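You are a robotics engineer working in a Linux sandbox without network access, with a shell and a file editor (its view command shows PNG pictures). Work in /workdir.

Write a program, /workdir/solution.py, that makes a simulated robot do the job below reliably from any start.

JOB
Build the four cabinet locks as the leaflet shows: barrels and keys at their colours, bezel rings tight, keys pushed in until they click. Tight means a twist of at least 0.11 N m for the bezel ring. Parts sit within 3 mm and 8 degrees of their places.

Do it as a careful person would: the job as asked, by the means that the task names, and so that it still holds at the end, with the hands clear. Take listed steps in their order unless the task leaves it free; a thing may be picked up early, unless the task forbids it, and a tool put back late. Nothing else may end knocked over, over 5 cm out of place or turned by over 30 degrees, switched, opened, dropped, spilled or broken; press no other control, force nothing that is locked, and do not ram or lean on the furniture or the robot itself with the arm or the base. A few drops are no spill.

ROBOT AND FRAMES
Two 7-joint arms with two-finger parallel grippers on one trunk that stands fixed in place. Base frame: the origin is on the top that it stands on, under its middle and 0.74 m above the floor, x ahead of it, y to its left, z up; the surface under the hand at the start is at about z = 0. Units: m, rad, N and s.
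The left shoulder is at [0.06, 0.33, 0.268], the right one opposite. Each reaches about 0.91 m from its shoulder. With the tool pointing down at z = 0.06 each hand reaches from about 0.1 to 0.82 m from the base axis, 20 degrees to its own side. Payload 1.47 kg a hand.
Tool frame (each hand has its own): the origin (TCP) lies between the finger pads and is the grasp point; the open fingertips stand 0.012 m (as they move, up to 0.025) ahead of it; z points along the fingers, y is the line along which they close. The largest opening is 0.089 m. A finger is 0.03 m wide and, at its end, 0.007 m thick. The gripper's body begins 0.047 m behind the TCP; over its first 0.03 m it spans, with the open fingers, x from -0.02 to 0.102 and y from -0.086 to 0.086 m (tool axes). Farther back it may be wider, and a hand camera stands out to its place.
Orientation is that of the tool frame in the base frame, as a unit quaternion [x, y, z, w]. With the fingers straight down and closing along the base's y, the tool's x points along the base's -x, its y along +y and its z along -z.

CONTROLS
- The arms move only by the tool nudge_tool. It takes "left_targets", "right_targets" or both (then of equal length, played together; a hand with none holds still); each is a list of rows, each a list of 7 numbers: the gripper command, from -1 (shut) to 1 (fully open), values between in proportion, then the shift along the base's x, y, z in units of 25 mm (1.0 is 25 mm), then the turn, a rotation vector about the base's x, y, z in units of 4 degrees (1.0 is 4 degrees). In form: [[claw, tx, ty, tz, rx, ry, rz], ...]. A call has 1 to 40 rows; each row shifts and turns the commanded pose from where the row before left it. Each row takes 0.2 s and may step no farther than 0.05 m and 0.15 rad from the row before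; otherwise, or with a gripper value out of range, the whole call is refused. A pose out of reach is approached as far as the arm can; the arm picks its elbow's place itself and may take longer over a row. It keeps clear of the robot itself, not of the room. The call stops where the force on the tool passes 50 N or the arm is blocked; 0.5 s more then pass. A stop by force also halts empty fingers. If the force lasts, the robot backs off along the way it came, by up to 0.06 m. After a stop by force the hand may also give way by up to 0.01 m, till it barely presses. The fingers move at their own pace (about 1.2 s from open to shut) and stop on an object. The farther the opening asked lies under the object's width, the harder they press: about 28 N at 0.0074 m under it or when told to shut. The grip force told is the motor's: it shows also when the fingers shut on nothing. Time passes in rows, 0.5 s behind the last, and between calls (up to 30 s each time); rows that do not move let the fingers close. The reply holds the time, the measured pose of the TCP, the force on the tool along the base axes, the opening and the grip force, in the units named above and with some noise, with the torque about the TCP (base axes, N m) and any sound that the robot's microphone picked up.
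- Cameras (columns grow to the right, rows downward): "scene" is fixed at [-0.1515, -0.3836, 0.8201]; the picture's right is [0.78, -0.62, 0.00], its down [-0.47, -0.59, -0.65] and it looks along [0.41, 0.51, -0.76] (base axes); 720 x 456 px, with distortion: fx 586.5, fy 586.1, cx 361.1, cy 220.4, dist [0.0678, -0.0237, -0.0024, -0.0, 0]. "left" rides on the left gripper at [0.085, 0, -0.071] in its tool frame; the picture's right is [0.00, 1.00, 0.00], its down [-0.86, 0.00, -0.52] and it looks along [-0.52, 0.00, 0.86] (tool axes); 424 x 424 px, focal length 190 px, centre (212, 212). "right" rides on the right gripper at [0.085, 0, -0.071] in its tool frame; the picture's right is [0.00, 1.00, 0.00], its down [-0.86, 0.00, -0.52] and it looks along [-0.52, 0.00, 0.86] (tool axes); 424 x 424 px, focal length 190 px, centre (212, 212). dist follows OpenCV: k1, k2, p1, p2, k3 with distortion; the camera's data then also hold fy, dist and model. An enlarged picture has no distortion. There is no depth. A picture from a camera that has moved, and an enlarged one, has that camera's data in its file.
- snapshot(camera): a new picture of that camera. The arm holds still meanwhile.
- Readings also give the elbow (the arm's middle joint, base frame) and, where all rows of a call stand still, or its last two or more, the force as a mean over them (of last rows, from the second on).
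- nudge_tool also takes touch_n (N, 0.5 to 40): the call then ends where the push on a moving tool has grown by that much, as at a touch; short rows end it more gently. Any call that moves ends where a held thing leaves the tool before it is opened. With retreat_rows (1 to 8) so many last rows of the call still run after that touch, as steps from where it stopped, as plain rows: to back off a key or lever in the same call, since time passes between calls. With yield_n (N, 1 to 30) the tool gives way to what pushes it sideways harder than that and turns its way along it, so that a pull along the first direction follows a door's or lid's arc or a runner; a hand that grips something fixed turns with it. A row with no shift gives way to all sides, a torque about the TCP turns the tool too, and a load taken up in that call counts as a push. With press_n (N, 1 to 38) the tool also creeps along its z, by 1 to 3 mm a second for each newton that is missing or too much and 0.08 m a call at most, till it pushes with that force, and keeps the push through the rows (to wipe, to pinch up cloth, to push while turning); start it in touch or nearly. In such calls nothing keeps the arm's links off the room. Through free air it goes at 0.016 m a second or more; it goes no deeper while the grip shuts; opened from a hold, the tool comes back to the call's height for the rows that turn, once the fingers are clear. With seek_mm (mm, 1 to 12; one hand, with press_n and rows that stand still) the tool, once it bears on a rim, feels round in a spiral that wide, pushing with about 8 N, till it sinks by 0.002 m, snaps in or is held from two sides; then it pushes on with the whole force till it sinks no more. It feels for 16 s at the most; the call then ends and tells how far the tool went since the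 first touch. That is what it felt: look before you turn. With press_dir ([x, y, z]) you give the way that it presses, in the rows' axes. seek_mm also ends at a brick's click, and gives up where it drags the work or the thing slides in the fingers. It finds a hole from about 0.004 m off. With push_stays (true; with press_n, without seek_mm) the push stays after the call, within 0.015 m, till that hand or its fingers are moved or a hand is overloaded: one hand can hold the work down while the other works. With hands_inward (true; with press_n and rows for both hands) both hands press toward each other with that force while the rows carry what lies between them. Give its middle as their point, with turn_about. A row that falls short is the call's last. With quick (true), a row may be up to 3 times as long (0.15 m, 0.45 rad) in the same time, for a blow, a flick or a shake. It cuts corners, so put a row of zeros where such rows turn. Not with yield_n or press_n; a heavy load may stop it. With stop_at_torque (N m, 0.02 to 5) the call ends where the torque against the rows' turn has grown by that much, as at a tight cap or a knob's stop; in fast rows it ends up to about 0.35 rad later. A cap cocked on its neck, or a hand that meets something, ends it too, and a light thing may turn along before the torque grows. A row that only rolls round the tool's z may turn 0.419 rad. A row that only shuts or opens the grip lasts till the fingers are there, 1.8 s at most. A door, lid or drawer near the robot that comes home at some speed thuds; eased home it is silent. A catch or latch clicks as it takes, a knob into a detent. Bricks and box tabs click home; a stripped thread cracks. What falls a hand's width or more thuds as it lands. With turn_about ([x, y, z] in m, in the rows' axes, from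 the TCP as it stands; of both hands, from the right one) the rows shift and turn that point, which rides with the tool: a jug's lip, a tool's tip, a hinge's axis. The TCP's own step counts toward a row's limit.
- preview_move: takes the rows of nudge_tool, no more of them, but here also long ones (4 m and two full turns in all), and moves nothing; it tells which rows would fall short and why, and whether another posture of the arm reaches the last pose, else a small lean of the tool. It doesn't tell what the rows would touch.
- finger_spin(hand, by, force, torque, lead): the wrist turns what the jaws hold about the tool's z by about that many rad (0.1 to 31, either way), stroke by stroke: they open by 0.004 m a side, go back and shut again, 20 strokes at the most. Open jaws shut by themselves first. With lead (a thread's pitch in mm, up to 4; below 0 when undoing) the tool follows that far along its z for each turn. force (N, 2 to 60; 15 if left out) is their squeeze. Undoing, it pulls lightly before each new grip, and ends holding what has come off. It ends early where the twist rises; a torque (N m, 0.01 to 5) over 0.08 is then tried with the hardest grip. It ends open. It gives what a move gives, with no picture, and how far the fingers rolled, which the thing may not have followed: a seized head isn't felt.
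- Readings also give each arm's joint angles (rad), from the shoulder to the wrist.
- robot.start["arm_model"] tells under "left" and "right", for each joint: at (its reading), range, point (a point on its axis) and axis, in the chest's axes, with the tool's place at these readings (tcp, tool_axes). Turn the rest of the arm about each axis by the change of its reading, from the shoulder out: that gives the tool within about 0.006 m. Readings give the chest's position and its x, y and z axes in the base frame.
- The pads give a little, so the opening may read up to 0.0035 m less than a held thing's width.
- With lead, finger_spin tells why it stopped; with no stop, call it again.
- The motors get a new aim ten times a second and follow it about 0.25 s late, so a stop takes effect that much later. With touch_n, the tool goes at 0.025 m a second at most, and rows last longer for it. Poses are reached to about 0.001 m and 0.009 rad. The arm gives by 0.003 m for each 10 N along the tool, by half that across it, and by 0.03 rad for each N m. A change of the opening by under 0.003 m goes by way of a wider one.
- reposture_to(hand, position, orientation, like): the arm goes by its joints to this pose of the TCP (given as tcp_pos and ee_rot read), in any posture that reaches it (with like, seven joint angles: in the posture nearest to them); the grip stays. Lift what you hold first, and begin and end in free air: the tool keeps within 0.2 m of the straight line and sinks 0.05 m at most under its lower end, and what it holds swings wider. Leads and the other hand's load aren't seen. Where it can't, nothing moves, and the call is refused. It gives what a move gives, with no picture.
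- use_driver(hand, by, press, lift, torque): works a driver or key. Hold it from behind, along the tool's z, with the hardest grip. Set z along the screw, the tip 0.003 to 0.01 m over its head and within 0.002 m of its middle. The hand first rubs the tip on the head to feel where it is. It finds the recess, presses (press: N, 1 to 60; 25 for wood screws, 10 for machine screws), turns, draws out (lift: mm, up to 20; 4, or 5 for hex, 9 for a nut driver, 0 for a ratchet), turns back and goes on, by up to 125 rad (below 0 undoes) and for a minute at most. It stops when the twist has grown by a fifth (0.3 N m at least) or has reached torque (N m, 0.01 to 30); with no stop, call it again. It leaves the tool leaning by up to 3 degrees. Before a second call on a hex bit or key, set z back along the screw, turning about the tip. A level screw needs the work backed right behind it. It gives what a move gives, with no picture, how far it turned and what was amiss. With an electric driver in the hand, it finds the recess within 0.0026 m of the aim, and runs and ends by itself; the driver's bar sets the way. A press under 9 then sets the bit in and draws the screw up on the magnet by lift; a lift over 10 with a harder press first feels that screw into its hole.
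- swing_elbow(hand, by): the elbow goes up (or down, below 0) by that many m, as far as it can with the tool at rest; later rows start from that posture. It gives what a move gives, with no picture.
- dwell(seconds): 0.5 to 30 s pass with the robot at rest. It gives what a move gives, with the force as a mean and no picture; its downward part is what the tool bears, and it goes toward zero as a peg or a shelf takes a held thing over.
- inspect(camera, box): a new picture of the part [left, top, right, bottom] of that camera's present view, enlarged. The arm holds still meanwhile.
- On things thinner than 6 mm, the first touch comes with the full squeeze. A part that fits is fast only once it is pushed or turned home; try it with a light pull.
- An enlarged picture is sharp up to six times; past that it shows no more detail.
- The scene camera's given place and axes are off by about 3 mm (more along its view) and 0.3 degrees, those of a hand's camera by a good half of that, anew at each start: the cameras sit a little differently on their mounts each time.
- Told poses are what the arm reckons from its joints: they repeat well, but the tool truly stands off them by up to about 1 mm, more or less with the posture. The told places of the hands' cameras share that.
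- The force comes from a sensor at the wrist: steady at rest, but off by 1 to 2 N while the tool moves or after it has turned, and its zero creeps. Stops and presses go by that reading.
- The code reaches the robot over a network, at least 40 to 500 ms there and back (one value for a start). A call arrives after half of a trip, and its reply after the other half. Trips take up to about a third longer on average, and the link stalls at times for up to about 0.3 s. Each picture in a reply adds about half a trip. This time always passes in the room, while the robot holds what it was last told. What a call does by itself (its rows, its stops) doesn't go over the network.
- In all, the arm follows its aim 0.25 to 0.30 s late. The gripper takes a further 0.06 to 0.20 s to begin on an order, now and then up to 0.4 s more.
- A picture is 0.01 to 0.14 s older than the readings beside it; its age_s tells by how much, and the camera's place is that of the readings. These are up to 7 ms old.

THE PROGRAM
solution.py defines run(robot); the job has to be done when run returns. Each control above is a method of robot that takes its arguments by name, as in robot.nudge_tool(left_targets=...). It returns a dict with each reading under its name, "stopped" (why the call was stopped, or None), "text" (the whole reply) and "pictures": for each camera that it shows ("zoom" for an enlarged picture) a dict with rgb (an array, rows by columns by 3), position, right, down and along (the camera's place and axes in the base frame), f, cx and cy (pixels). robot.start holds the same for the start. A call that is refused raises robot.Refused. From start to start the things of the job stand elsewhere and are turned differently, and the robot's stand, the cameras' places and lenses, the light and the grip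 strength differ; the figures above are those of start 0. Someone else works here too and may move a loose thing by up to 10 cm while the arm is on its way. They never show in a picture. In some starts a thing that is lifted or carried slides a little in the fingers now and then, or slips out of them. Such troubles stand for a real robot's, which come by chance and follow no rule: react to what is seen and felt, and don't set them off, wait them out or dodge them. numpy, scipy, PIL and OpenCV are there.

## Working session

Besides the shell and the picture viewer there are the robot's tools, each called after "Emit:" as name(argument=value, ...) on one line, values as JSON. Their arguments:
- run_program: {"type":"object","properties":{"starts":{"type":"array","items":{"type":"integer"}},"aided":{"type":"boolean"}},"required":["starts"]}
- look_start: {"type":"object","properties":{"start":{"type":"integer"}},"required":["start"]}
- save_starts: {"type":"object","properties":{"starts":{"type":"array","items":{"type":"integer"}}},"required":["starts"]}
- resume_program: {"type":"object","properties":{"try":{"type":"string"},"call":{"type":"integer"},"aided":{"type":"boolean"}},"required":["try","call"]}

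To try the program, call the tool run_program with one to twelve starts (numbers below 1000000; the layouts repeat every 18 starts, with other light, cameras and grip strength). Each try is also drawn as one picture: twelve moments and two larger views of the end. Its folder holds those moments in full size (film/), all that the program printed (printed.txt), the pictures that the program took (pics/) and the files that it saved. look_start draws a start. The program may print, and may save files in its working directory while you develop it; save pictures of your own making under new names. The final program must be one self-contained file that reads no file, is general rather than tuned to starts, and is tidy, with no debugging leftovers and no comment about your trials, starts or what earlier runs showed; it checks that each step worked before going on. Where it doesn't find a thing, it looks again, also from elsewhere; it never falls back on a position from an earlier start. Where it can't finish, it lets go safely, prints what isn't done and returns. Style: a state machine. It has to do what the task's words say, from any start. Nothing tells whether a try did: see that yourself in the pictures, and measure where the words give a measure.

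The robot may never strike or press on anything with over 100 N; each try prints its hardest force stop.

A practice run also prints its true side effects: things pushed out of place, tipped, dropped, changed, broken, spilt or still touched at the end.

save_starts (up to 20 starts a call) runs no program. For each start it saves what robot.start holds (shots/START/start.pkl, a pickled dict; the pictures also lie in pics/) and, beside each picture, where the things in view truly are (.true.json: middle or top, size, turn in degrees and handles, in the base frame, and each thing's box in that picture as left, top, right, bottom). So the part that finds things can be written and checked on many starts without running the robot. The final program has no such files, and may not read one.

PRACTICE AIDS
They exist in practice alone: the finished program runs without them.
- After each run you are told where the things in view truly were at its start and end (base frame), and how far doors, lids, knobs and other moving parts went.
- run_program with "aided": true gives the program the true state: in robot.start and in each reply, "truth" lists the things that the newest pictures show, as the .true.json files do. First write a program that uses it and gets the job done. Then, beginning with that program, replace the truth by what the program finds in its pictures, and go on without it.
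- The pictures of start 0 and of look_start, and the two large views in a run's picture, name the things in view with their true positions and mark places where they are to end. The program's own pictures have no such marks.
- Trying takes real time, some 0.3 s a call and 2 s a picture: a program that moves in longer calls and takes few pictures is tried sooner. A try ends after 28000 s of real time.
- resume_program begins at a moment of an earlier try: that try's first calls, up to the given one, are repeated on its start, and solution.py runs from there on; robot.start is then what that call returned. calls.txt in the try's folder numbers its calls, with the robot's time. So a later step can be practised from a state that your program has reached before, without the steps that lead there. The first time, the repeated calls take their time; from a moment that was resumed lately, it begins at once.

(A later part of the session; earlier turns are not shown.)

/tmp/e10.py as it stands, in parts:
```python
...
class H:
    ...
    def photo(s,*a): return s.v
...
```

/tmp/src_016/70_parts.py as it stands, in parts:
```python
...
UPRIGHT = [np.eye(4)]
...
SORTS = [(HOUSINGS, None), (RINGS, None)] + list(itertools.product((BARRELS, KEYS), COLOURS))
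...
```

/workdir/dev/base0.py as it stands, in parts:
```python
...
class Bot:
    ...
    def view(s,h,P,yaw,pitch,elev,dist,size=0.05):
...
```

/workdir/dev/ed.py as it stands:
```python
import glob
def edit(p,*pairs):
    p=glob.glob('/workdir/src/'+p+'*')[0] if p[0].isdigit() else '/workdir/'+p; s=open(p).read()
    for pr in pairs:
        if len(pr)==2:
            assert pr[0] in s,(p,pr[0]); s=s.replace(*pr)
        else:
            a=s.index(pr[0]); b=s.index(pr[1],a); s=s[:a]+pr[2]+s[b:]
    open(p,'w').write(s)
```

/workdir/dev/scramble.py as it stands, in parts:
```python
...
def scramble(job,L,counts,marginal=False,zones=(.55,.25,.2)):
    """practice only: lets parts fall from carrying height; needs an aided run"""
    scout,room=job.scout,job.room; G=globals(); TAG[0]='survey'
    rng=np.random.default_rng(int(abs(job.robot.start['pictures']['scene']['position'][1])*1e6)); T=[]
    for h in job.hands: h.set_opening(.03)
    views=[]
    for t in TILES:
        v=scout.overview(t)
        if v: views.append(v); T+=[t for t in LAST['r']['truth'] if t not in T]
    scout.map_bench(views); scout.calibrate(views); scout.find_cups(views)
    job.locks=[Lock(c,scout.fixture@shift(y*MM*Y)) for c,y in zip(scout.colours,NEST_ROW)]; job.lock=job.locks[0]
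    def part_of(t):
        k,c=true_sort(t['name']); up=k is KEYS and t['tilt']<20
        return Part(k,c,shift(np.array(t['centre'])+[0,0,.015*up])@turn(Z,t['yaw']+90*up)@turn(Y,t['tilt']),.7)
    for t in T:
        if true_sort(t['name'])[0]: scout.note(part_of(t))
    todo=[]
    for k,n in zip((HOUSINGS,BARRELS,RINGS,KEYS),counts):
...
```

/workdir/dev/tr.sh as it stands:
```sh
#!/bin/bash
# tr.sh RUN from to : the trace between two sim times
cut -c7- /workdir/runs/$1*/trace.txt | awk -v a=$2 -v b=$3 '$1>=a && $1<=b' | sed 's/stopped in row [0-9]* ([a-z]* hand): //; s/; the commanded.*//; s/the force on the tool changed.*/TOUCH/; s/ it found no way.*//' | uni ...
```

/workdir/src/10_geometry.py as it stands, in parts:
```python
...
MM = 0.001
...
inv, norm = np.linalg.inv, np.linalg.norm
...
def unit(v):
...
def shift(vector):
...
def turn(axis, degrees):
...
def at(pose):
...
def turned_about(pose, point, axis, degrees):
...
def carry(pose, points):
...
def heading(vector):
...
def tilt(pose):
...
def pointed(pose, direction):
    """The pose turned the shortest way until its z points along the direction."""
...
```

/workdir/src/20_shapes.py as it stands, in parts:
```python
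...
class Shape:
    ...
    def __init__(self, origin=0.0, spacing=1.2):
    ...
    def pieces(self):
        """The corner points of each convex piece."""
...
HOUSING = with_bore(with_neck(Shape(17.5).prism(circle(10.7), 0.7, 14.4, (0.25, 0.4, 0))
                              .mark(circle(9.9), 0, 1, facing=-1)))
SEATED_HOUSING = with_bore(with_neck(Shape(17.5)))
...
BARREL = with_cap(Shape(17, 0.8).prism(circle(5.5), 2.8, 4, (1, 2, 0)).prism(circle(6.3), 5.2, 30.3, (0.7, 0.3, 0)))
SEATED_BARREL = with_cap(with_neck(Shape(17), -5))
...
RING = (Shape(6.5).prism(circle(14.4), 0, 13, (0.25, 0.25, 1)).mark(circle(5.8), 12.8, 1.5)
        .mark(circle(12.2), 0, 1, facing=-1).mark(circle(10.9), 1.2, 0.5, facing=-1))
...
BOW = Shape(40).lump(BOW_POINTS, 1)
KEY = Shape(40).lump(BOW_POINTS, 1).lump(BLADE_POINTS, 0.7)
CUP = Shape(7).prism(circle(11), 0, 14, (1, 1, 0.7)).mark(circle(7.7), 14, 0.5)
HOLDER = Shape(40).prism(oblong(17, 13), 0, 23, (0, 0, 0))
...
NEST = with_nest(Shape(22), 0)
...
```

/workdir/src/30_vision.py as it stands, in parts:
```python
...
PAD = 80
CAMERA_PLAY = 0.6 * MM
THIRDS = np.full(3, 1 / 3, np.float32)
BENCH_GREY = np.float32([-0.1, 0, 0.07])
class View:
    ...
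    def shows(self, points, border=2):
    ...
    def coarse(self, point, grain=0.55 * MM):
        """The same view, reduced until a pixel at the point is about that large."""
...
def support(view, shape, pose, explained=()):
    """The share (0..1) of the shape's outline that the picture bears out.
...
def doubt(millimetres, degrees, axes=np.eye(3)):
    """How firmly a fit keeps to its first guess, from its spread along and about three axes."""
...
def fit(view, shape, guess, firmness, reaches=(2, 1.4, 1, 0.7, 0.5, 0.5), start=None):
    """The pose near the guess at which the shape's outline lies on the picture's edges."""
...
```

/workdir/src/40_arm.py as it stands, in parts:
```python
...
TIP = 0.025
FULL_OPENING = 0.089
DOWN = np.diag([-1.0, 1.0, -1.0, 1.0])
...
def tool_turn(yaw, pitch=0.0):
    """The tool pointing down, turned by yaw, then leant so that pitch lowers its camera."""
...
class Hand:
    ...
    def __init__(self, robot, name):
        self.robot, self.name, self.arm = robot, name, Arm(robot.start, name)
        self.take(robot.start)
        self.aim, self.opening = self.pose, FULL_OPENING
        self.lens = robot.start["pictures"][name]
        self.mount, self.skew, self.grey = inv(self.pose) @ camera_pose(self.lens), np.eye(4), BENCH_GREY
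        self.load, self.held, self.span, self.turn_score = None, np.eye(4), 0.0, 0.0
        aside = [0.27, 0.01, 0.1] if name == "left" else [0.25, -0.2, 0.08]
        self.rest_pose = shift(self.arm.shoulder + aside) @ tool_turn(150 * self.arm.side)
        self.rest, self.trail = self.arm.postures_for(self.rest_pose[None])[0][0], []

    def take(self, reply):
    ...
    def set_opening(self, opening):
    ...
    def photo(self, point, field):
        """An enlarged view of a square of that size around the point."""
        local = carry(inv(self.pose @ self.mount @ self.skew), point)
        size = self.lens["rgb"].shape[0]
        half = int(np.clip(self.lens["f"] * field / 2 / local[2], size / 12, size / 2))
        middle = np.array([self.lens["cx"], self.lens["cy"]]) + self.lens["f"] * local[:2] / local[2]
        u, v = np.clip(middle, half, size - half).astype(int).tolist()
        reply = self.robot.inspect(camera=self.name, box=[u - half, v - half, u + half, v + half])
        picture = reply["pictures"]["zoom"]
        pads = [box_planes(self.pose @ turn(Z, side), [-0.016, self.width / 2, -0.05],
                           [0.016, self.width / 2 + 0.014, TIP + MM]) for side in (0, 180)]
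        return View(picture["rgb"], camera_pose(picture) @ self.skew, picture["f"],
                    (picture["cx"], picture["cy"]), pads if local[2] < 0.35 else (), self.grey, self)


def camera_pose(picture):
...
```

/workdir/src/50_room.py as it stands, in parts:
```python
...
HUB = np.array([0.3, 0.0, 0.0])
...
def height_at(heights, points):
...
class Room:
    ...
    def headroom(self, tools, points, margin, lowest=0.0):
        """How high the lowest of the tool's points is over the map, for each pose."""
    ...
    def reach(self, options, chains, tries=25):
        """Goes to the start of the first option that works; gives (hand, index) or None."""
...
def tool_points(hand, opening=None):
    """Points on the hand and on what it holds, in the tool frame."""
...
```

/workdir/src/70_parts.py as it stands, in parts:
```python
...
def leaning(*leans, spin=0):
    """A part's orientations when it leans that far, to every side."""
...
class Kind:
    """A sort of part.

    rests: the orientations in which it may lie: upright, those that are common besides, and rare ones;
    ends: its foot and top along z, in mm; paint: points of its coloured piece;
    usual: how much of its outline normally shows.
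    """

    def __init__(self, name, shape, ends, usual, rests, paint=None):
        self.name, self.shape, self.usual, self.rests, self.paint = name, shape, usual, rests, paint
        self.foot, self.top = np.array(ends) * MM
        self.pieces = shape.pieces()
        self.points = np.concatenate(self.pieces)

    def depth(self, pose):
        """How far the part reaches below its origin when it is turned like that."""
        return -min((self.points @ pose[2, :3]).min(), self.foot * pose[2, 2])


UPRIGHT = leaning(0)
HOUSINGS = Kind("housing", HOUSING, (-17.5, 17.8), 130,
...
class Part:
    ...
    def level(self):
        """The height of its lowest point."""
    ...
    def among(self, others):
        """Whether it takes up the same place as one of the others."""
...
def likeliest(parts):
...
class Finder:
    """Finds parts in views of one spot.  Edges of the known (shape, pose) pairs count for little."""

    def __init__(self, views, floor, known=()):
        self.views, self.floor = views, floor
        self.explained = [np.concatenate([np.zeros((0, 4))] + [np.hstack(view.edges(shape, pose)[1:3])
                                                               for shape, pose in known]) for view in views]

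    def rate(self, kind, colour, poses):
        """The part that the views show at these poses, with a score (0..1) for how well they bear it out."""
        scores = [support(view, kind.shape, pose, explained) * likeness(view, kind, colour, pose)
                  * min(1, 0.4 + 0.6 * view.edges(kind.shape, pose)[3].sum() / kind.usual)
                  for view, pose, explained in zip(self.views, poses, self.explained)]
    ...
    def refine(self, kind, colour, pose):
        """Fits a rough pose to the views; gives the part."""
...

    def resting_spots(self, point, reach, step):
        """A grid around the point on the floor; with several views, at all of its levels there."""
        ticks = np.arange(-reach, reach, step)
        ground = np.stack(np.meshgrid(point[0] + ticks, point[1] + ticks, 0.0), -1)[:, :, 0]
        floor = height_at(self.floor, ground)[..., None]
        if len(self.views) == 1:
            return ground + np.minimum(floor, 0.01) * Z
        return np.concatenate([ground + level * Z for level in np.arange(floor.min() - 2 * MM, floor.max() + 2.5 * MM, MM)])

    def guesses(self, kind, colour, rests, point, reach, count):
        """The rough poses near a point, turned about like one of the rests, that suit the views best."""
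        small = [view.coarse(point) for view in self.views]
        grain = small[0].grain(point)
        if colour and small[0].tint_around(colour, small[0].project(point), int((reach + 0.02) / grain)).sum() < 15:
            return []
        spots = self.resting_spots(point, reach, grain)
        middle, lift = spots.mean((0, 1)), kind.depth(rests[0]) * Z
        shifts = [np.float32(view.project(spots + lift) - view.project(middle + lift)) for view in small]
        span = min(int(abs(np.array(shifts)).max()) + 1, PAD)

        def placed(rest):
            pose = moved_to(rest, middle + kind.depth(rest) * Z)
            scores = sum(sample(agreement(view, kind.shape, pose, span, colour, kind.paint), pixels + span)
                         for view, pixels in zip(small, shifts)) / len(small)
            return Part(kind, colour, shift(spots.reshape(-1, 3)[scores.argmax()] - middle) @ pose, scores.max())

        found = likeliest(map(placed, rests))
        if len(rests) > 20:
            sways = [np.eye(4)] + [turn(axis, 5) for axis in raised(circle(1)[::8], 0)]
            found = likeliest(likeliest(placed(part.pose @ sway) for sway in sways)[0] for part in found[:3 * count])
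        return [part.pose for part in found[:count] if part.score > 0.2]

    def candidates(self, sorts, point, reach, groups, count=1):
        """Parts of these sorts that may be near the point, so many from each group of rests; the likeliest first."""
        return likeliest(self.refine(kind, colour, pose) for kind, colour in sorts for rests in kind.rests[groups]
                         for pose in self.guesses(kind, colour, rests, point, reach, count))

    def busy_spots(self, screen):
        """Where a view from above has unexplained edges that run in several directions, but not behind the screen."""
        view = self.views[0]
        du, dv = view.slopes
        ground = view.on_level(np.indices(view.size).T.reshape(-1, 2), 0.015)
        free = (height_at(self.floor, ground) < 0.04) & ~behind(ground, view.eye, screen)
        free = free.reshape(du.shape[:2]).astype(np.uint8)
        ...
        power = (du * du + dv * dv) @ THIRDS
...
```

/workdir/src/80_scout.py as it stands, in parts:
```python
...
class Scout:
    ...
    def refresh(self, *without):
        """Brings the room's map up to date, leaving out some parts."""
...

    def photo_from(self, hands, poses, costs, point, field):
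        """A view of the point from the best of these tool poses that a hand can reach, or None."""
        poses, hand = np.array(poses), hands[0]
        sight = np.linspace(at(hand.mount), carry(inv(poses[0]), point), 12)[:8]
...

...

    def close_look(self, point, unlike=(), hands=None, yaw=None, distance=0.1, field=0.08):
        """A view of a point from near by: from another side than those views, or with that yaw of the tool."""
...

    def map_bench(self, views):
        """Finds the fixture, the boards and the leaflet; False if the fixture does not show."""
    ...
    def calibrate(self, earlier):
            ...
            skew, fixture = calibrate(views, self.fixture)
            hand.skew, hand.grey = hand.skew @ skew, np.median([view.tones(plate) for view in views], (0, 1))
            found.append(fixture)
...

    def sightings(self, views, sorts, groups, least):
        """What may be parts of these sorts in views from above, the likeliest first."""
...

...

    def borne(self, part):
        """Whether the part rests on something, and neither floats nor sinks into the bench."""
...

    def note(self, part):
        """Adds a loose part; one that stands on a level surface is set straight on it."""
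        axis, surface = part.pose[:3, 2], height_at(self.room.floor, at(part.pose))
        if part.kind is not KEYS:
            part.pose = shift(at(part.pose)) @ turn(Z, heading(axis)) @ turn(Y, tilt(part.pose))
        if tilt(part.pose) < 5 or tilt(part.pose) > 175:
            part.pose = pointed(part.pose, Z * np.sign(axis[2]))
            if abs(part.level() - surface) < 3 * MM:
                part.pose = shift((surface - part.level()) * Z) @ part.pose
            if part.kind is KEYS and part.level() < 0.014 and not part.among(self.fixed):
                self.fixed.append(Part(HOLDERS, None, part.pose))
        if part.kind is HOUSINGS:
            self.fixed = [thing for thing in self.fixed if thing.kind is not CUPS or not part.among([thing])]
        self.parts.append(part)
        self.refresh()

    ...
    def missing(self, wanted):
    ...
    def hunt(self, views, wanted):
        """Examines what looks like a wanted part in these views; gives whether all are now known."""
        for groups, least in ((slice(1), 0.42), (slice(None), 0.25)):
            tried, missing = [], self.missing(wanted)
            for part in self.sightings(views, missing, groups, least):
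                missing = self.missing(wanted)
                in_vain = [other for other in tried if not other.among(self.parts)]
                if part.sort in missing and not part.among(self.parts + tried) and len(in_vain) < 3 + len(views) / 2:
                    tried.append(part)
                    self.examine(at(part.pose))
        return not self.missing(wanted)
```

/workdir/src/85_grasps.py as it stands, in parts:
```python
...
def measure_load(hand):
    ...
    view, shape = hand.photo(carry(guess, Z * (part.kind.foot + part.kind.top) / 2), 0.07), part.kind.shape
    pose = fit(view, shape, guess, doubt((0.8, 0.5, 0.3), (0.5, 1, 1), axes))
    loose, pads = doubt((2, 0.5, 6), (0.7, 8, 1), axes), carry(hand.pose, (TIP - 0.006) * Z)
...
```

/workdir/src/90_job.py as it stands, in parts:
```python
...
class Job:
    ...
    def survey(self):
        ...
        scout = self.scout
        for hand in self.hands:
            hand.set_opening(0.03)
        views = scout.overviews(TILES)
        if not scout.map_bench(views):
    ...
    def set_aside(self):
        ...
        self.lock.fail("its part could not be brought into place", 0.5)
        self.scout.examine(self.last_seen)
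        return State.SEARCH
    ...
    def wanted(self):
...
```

```bash
cd /workdir && cat > /tmp/p.py <<'E'
exec(open('/workdir/dev/ed.py').read())
edit('40',("self.mount, self.skew, self.grey = inv(self.pose) @ camera_pose(self.lens), np.eye(4), BENCH_GREY","self.mount, self.grey = inv(self.pose) @ camera_pose(self.lens), BENCH_GREY"),
("inv(self.pose @ self.mount @ self.skew)","inv(self.pose @ self.mount)"),
('''        picture = reply["pictures"]["zoom"]
''','''        picture = reply["pictures"]["zoom"]
        self.take(reply)
'''),
("camera_pose(picture) @ self.skew","self.pose @ self.mount"),
("FULL_OPENING = 0.089","FULL_OPENING, SLIM_OPENING = 0.089, 0.03"))
edit('30',("CAMERA_PLAY = 0.6","CAMERA_PLAY = 0.5"))
edit('70',('''    usual: how much of its outline normally shows.''','''    usual: how much of its outline normally shows; sure: the score above which it is beyond doubt.'''),
('''    def __init__(self, name, shape, ends, usual, rests, paint=None):
        self.name, self.shape, self.usual, self.rests, self.paint = name, shape, usual, rests, paint
''','''    def __init__(self, name, shape, ends, usual, sure=1.0, rests=(), paint=None):
        self.name, self.shape, self.usual, self.sure, self.rests, self.paint = name, shape, usual, sure, rests, paint
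'''),
('UPRIGHT = leaning(0)','SORTS = ','''UPRIGHT, SPINS = leaning(0), [turn(Z, spin) for spin in range(0, 180, 15)]
HOUSINGS = Kind("housing", HOUSING, (-17.5, 17.8), 130, 0.64,
                [UPRIGHT, leaning(20, 73, 100, 180), leaning(45, 60, 87, 114, 128, 143, 160)])
BARRELS = Kind("barrel", BARREL, (-17, 17), 95, 0.6,
               [UPRIGHT, leaning(68, 88, 108), leaning(20, 45, 128)], np.concatenate(BARREL.pieces()[2:]))
RINGS = Kind("bezel ring", RING, (-6.5, 6.5), 135, 0.76,
             [UPRIGHT, leaning(20, 90, 160, 180), leaning(40, 70, 110, 140)])
KEYS = Kind("key", KEY, (-40, 11), 100, 0.54,
            [SPINS, leaning(92) + leaning(92, spin=90),
             leaning(20, 45, 70, 108, spin=90) + leaning(92, spin=60) + leaning(92, spin=120)
             + [spun @ turn(Y, 180) for spun in SPINS]], BOW.pieces()[0])
CUPS = Kind("cup", CUP, (-7, 7), 70, rests=[UPRIGHT])
HOLDERS = Kind("key holder", HOLDER, (-40, -17), 1)
NESTS = Kind("nest", NEST, (-12, 0), 100)
SEATED_HOUSINGS = Kind("housing", SEATED_HOUSING, (-17.5, 17.8), 150)
SEATED_BARRELS = Kind("barrel", SEATED_BARREL, (-17, 17), 150, paint=BARRELS.paint)
SEATED_KEYS = Kind("key", BOW, (-40, 11), 50, paint=KEYS.paint)
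'''),
('''    def candidates(self, sorts, point, reach, groups, count=1):''','    def busy_spots','''    def candidates(self, sorts, point, group, count=1):
        """Parts that may be near the point, so many of each sort, lying as in that group of rests."""
        return [self.refine(kind, colour, pose) for kind, colour in sorts
                for pose in self.guesses(kind, colour, kind.rests[group], point, count)]

'''),
("def guesses(self, kind, colour, rests, point, reach, count):","def guesses(self, kind, colour, rests, point, count):"),
("int((reach + 0.02) / grain)","int((self.REACH + 0.02) / grain)"),
("self.resting_spots(point, reach, grain)","self.resting_spots(point, grain)"),
("def resting_spots(self, point, reach, step):","def resting_spots(self, point, step):"),
("np.arange(-reach, reach, step)","np.arange(-self.REACH, self.REACH, step)"),
('''count for little."""
''','''count for little."""

    REACH = 0.024
'''))
edit('80',('    def photo_from','    def close_look','''    def photo_from(self, hands, poses, costs, point, field, opening):
        """A view of the point from the best of these tool poses that a hand can reach, or None."""
        poses, hand = np.array(poses), hands[0]
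        sight = np.linspace(at(hand.mount), carry(inv(poses[0]), point), 12)[:8]
        points = tool_points(hand, opening)
        costs = np.where(self.room.headroom(poses, points, 10) > 0.015, costs, np.inf)
        reached = self.room.reach(self.room.options(hands, poses[:, None], costs, np.r_[points, sight]), poses[:, None])
        if reached and abs(reached[0].width - opening) > 0.02:
            reached[0].set_opening(opening)
        return reached and reached[0].photo(point, field)

    def overview(self, spot):
        """A view of the bench around a spot from high above, with the fingers out of the picture."""
        point, poses, costs = np.r_[spot[:2], 0], [], []
        inward = (HUB - point) / max(norm(HUB - point), 0.25)
        for lean, roll in itertools.product((0.06, 0.13, 0.22), range(0, 360, 30)):
            way = unit(0.4 * Z + lean * inward)
            poses.append(pointed(shift(point + 0.41 * way) @ tool_turn(roll), -way) @ inv(self.hands[0].mount))
            costs.append(15 * lean + 1.5 * (roll % 90 > 0))
        return self.photo_from(self.hands, poses, costs, point, 0.3, FULL_OPENING)

    def overviews(self, spots):
        views = [view for view in map(self.overview, spots) if view]
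        for hand in self.hands:
            hand.set_opening(min(hand.opening, SLIM_OPENING))
        return views

'''),
("poses, costs, point, field)\n\n    def map_bench","poses, costs, point, field, SLIM_OPENING)\n\n    def map_bench"),
("hand.skew, hand.grey = hand.skew @ skew,","hand.mount, hand.grey = hand.mount @ skew,"),
('    def sightings(self','    def borne','''    def sightings(self, views, sorts, group, least):
        """What may be parts of these sorts in views from above, the likeliest first."""
        finders = [self.finder([view]) for view in views if sorts]
        return likeliest(part for finder in finders for spot in finder.busy_spots(self.room.leaflet)
                         for part in finder.candidates(sorts, spot, group) if part.score > least)

    def find_cups(self, views):
        for cup in self.sightings(views, [(CUPS, None)], 0, 0.5):
            if height_at(self.room.floor, at(cup.pose)) > 0 and not cup.among(self.fixed):
                self.fixed.append(Part(CUPS, None, shift(at(cup.pose))))
        self.refresh()

    def identify(self, views, point, missing):
        """The new part that the views show near the point, or None.  Only missing ones may have fallen."""
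        finder, found = self.finder(views), []
        for group, sorts in enumerate((SORTS, missing, missing)):
            found = likeliest(found + [part for part in finder.candidates(sorts, point, group, 3 if group else 1)
                                       if not self.known(part) and (len(views) < 2 or self.borne(part))])
            if found and found[0].score > found[0].kind.sure:
                break
        return found[0] if found else None

    def examine(self, point, wanted):
        """Looks at a spot from two sides, in doubt from three, and notes the part that is there, if any."""
        views = []
        for least in (0.3, 0.36, 0.42):
            views += filter(None, [self.close_look(point, views)])
            part = views and self.identify(views, point, self.missing(wanted))
            if not part or part.score < least - 0.06 * bool(part.colour):
                return
            if len(views) > 1 and part.score > part.kind.sure:
                break
            point = at(part.pose)
        self.note(part)

    def known(self, part):
        """Whether the part is one that is noted already, loose or built in."""
        return part.among(self.parts + [thing for thing in self.fixed if str(thing) == str(part)])

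'''),
('    def note(self','        if part.kind is HOUSINGS:','''    def note(self, part):
        """Adds a loose part; one that is on a level surface is set exactly on it."""
        axis = part.pose[:3, 2]
        if part.kind is not KEYS:
            part.pose = shift(at(part.pose)) @ turn(Z, heading(axis)) @ turn(Y, tilt(part.pose))
        standing = tilt(part.pose) < 5 or tilt(part.pose) > 175
        if standing:
            part.pose = pointed(part.pose, Z * np.sign(axis[2]))
        under = height_at(self.room.floor, at(part.pose) if standing else carry(part.pose, part.kind.points))
        if under.min() == under.max() and abs(part.level() - under.max()) < 3 * MM:
            part.pose = shift((under.max() - part.level()) * Z) @ part.pose
        if part.kind is KEYS and tilt(part.pose) < 5 and part.level() < 0.014 and not part.among(self.fixed):
            self.fixed.append(Part(HOLDERS, None, part.pose))
'''),
('''        for groups, least in ((slice(1), 0.42), (slice(None), 0.25)):''','''        for group, least in ((0, 0.45), (1, 0.33), (0, 0.25)):'''),
("self.sightings(views, missing, groups, least)","self.sightings(views, missing, group, least)"),
("not part.among(self.parts + tried) and","not (self.known(part) or part.among(tried)) and"),
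("self.examine(at(part.pose))","self.examine(at(part.pose), wanted)"))
edit('90',('''        for hand in self.hands:
            hand.set_opening(0.03)
''',''),("self.scout.examine(self.last_seen)","self.scout.examine(self.last_seen, self.wanted())"))
edit('85',('    pose = fit(view, shape, guess, doubt((0.8','    slant = ','''    lean, pads = 2 if part.kind is BARRELS else 0.5, carry(hand.pose, (TIP - 0.006) * Z)
    options = [(0, fit(view, shape, guess, doubt((0.8, 0.5, 0.3), (lean, 1, 1), axes)))]
    for drop, swing in itertools.product((0, 3, 6, 9), (0, -10, 10)):
        start = shift(-drop * MM * Z) @ turned_about(guess, pads, axes[:, 1], swing)
        loose = doubt((1.5, 0.5, 2), (lean, 5 if swing else 0.7, 1), axes)
        rough = fit(view.coarse(pads, 0.35 * MM), shape, start, loose, (2.2, 1.6, 1.2))
        options.append((0.18 if swing else 0.08, fit(view, shape, start, loose, (0.8, 0.5), rough)))
    pose = max(options, key=lambda option: support(view, shape, option[1]) - option[0])[1]
'''))
edit('dev/scramble.py',("    for h in job.hands: h.set_opening(.03)\n",""),("    scout.map_bench(views);","    scout.overviews([]); scout.map_bench(views);"))
E
python /tmp/p.py; grep -n "skew" src/* | grep -v "^src/60"; dev/tr.sh 013_start77 0 2000 | grep -n -B3 -A6 "MISHAP" | sed -n 1,60p | cut -c1-170
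```

```text
src/80_scout.py:87:            skew, fixture = calibrate(views, self.fixture)
src/80_scout.py:88:            hand.mount, hand.grey = hand.mount @ skew, np.median([view.tones(plate) for view in views], (0, 1))
src/80_scout.py:92:                    view.camera, view.grey = view.camera @ skew, hand.grey
98-  376   sight #206 housing [-0.2, -0.4, -0.0] 0.77
99-  380   feel #208 left -0.3 off [0.9, -0.0] F [0.2, 0.2, -0.1] w 29.5
100-  382   shut 0.0 F [0.1, 0.5, 0.0]
101:  382 MISHAP the fingers missed the housing
102-  382 RECOVER #209 blue housing
103-  390   examined #213 [456.6, 317.0, 17.5]
104-  390 SEARCH #213 blue housing
105-  403   examined #219 [423.3, 236.6, 23.6]
106-  405   examined #221 [434.3, 362.9, 13.9]
107-  407   examined #223 [415.0, 385.6, 16.2]
--
110-  497   note #263 housing [2.8, -33.8, 64.2] tilt 68.6 yaw 88.9 0.40
111-  497   examined #263 [-5.6, -28.1, 25.8]
112-  497 PICK #263 blue housing
113:  497 MISHAP no hand can reach the housing
114-  497 RECOVER #263 blue housing
115-  507   note #268 housing [2.0, -33.2, 61.8] tilt 71.2 yaw 89.4 0.37
116-  507   examined #268 [2.8, -33.8, 64.2]
117-  507 SEARCH #268 blue housing
118-  507 PICK #268 blue housing
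119:  507 MISHAP no hand can reach the housing
120-  507 RECOVER #268 blue housing
121-  516   examined #273 [2.0, -33.2, 61.8]
122-  516 SEARCH #273 blue housing
123-  537   examined #278 [-139.6, -32.7, 13.8]
124-  537   examined #278 [-135.1, -18.5, 13.0]
125-  565   examined #280 [93.2, 31.2, 14.3]
--
341- 1531 CHECK #656 red red key
342- 1534   check #659 red key [-0.3, 0.7, 0.4] tilt 1.2 yaw -1.9 0.76
343- 1534 PICK #659 yellow yellow key
344: 1537 MISHAP no hand can reach the yellow key
345- 1537 RECOVER #660 yellow yellow key
346- 1542   examined #661 [408.0, -316.1, 48.0]
347- 1542 SEARCH #661 yellow yellow key
348- 1575   note #669 yellow key [407.1, -316.5, 48.0] tilt 0.0 yaw 0.2 0.58
349- 1575   examined #669 [406.5, -316.5, 47.3]
350- 1575 PICK #669 yellow yellow key
351: 1582 MISHAP no hand can reach the yellow key
352- 1582 RECOVER #670 yellow yellow key
353- 1582   examined #670 [407.1, -316.5, 48.0]
354- 1582 SEARCH #670 yellow yellow key
355- 1614   note #678 yellow key [407.0, -316.3, 48.0] tilt 0.0 yaw 0.5 0.56
356- 1614   examined #678 [406.6, -317.0, 47.2]
357- 1614 PICK #678 yellow yellow key
358: 1621 MISHAP no hand can reach the yellow key
359- 1621 RECOVER #679 yellow yellow key
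360- 1621   examined #679 [407.0, -316.3, 48.0]
361- 1621 SEARCH #679 yellow yellow key
362- 1653   note #687 yellow key [407.3, -316.3, 48.0] tilt 0.0 yaw 0.2 0.61
363- 1653   examined #687 [406.9, -317.0, 47.4]
364- 1653 PICK #687 yellow yellow key
365: 1660 MISHAP no hand can reach the yellow key
366- 1660 RECOVER #688 yellow yellow key
367- 1660   examined #688 [407.3, -316.3, 48.0]
368- 1660 SEARCH #688 yellow yellow key
369- 1694   note #696 yellow key [406.9, -316.5, 48.0] tilt 0.0 yaw 0.3 0.55
370- 1694   examined #696 [406.8, -316.7, 47.1]
371- 1694 PICK #696 yellow yellow key
372: 1701 MISHAP no hand can reach the yellow key
```

```bash
cd /workdir && grep -h "  spin " runs/013_start72/trace.txt runs/013_start79/trace.txt | cut -c7-330 | head -5; grep -h -B4 -A3 "heard: snap" runs/013_start72/trace.txt | cut -c7-200 | head -18; cat dev/dry.py dev/fake.py; grep -h "check.*key" runs/01[23]*/trace.txt | sed 's/.*key//' | tr '\n' ';'
```

```text
  688   spin fingers rolled: 17.977 | strokes: 8 | stopped: the twist at the wrist rose to the torque asked for -2.199 [0.2963, 0.132, 0.0671]
  783   spin fingers rolled: 17.628 | strokes: 7 -2.69 [0.2968, 0.0757, 0.066]
  808   spin fingers rolled: 1.344 | strokes: 3 | stopped: the twist at the wrist rose to the torque asked for -1.253 [0.2961, 0.0759, 0.0657]
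  907   spin fingers rolled: 18.151 | strokes: 7 -2.557 [0.2965, 0.0201, 0.0658]
  930   spin fingers rolled: 0.541 | strokes: 2 | stopped: the twist at the wrist rose to the torque asked for 0.843 [0.2963, 0.02, 0.0653]
 1072 INSERT #467 red red key
 1072   load #468 [-0.6, 0.2, -0.0] swing 0.5 True
 1072   sight #469 bezel ring [-0.6, 0.6, 0.0] 0.84
 1072   fit_spin 0.81 yaw -0.8
 1078   ! 471 nudge_tool None heard: snap
 1078   feel #471 left 2.7 off [0.6, -0.2] F [-0.5, 0.3, 6.5] w 6.4
 1082 CHECK #474 red red key
 1086   check #477 red key [-0.7, 0.4, -0.3] tilt 1.5 yaw 0.4 0.81

 1102 INSERT #488 yellow yellow key
 1102   load #489 [0.1, 0.9, 0.1] swing 0.2 True
 1102   sight #490 bezel ring [0.4, 0.3, 0.0] 0.84
 1102   fit_spin 0.83 yaw 0.7
 1108   ! 492 nudge_tool None heard: snap
 1108   feel #492 left 2.6 off [0.6, 0.0] F [-0.3, -0.5, 4.9] w 6.4
 1112 CHECK #495 yellow yellow key
 1116   check #498 yellow key [0.9, 0.6, 0.3] tilt 1.5 yaw 1.0 0.83

exec(open('/workdir/dev/lib.py').read()); exec(open('/workdir/dev/fake.py').read())
def glide(self,t,*a,**k):
    q,ok=self.arm.solve(t[None],self.posture[None]); assert ok[0] or True
    self.pose=self.aim=t; self.posture=q[0]; self.stopped=None
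Hand.glide=glide
def so(self,o): self.opening=o; self.width=o or self.width-PLAY
Hand.set_opening=so; Hand.screw=lambda *a,**k:True
def feel(self,t,*a): glide(self,t); return 0
Hand.feel=feel
sight=lambda h,p,r:(Part(*p.sort,p.pose,1),None)
def measure_load(h):
    s=angle(h.held[:3,2],at(h.mount)-at(h.held)); k=h.load.kind
    return k is KEYS or (k is HOUSINGS and 25<s<70) or (k is BARRELS and s<70)
fit_spin=lambda v,s,p,pl:(1,p)
def check(self):
    l=self.lock; l.stack.append(Part(l.step.built,l.needs()[0][1],l.place(l.step.end))); self.scout.fixed.append(l.stack[-1]); self.scout.refresh(); return State.CHOOSE
Job.check=check
rel=Job.release
def release(self,h):
    self.dropped=self.hand.load and Part(*self.hand.load.sort,shift(.003*Z)@self.hand.pose@self.hand.held,1); rel(self,h)
Job.release=release
rg=Job.reach_grasp
def reach_grasp(self,p):
    t0=time.time(); g,w=rg(self,p); h=inv(g)@p.pose
    if tilt(h)<179 or abs(h[0,3])>.001 or time.time()-t0>2: print('   ',p,(at(p.pose)*1000).round(),f'tilt {tilt(p.pose):.0f}',self.hand.name,f'tooltilt {180-tilt(g):.0f} pitch {np.degrees(np.arctan2(-h[0,2],-h[2,2])):.0f}',(at(h)*1000).round(1),w,f'{time.time()-t0:.1f}s')
    return g,w
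Job.reach_grasp=reach_grasp
af=Job.after
def after(self,t): print('    MISHAP',t); return af(self,t)
Job.after=after
WAY={}
for i in [int(a) for a in sys.argv[1:]]:
    H,S=fake(i); J=Job(H[0].robot); J.hands,J.scout,J.room,J.hand=H,S,S.room,H[0]
    for h in H: h.set_opening(.03)
    T=fake_bench(i,S); print(i); t0=time.time()
    n=[r for r in RUNS if r%18==i]; log=load10(n[0])[1] if n else []
    for t in T:
        k,c=kind_of(t['name'])
        if not k: continue
        po=shift(np.array(t['centre'])+[0,0,.015*(k is KEYS)])@turn(Z,t['yaw']+90*(k is KEYS))
        if t['tilt']>5:
            V=[e['v'] for e in log if e['tag']==t['name'] and norm(e['point']-t['centre'])<.01]
            if V: po=Finder(V,S.room.floor).candidates([(k,c)],at(po),.02)[0].pose
            else:
                a=raised(circle(.014),0); d=-(a*height_at(S.room.floor,at(po)+a)[:,None]).sum(0); po=shift(at(po))@turn(Z,heading(d))@turn(Y,t['tilt'])
        S.note(Part(k,c,po,1))
    S.fixed+=[Part(CUPS,None,S.fixture@shift([x,-.205,.015])) for x in(-.051,.003,.057,.111)]; S.refresh()
    def survey():
        J.locks=[Lock(c,S.fixture@shift(y*MM*Y)) for c,y in zip(S.colours,NEST_ROW)]; return State.CHOOSE
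    J.survey=survey
    def ex(p):
        if getattr(J,'dropped',None): print('    aside',J.dropped,(at(J.dropped.pose)*1000).round()); S.note(J.dropped); J.dropped=None
    S.examine=ex; S.hunt=lambda *a:False; S.overviews=lambda s:[]
    J.run(); print('  ',[l.done for l in J.locks],len(S.moves),'moves',f'{time.time()-t0:.0f}s')
# kinematic stand-in for the robot, to try the planner offline
def fake(i,verbose=False):
    r=FakeRobot(i); H=[Hand(r,n) for n in HANDS]; S=Scout(H); S.moves=[]
    def rp(self,pose,posture):
        self.pose=self.aim=pose; self.posture=posture; S.moves.append((self.name,pose,posture))
        if verbose: print('   rep',self.name,at(pose),posture.round(2))
    Hand.reposture=rp; Hand.photo=lambda self,p,f:(self.name,self.pose,self.posture)
    return H,S
def fake_bench(i,S,ly=0):
    T=layout(i); N=['green key','red key','blue key','yellow key']; k=[t for t in T if t['name'] in N][0]
    x=k['centre'][0]+0.051-0.054*N.index(k['name']); y=k['centre'][1]+.2645
    g=globals(); old={n:g[n] for n in('find_fixture','mark_colours','find_boards','find_leaflet')}
    g['find_fixture']=lambda v:shift([x,y,0]); g['mark_colours']=lambda v,f:list(COLOURS)
    g['find_boards']=lambda v:[raised(oblong(.228,.128,0,(x+.029,y+s*.235)),.008) for s in(-1,1)]
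    LF={2:(.466,.138,0),4:(.495,-.09,7.5),7:(.497,-.11,-3.5),8:(.47,.108,-2),9:(.4825,-.208,11),12:(.51,0,0),13:(.508,.031,0),14:(.517,-.058,-6),16:(.486,-.142,0),5:(.5,-.17,0),10:(.5,0,0)}.get(i,(x+.205,y,0))
    g['find_leaflet']=lambda v:shift([LF[0],LF[1],0])@turn(Z,LF[2]); S.map_bench([]); g.update(old)
    return T
 [0.1, 0.5, 0.3] tilt 1.0 yaw 0.6 0.79; [1.3, 0.1, 0.6] tilt 1.9 yaw -1.7 0.75; [0.0, 0.7, 0.7] tilt 1.6 yaw 0.6 0.80; [1.0, -0.1, -0.2] tilt 1.0 yaw -0.0 0.73; [0.7, 0.2, -0.4] tilt 1.2 yaw -0.1 0.79; [-0.1, 0.2, -0.5] tilt 2.6 yaw 1.7 0.81; [1.1, -1.0, 0.6] tilt 0.3 yaw -1.7 0.77; [0.5, 0.2, 0.0] tilt 4.8 yaw 2.8 0.79; [-0.7, 0.4, -0.3] tilt 1.5 yaw 0.4 0.81; [0.9, 0.6, 0.3] tilt 1.5 yaw 1.0 0.83; [-0.0, 0.3, 0.6] tilt 1.6 yaw -2.5 0.80; [-0.5, -0.3, 0.6] tilt 1.2 yaw 0.4 0.81; [-0.6, -0.4, 0.4] tilt 2.8 yaw 3.5 0.77; [1.3, 0.7, 0.9] tilt 2.9 yaw -4.2 0.78; [0.9, 0.5, 0.1] tilt 2.5 yaw 1.5 0.82; [-0.3, 0.7, 0.4] tilt 1.2 yaw -1.9 0.76; [-0.6, 0.0, 0.4] tilt 4.0 yaw -1.2 0.84; [-0.5, 0.5, 0.5] tilt 2.0 yaw -3.0 0.82; [0.4, 0.7, 0.4] tilt 1.3 yaw -1.4 0.79; [-0.2, -0.0, 0.1] tilt 1.0 yaw 1.9 0.77;
```

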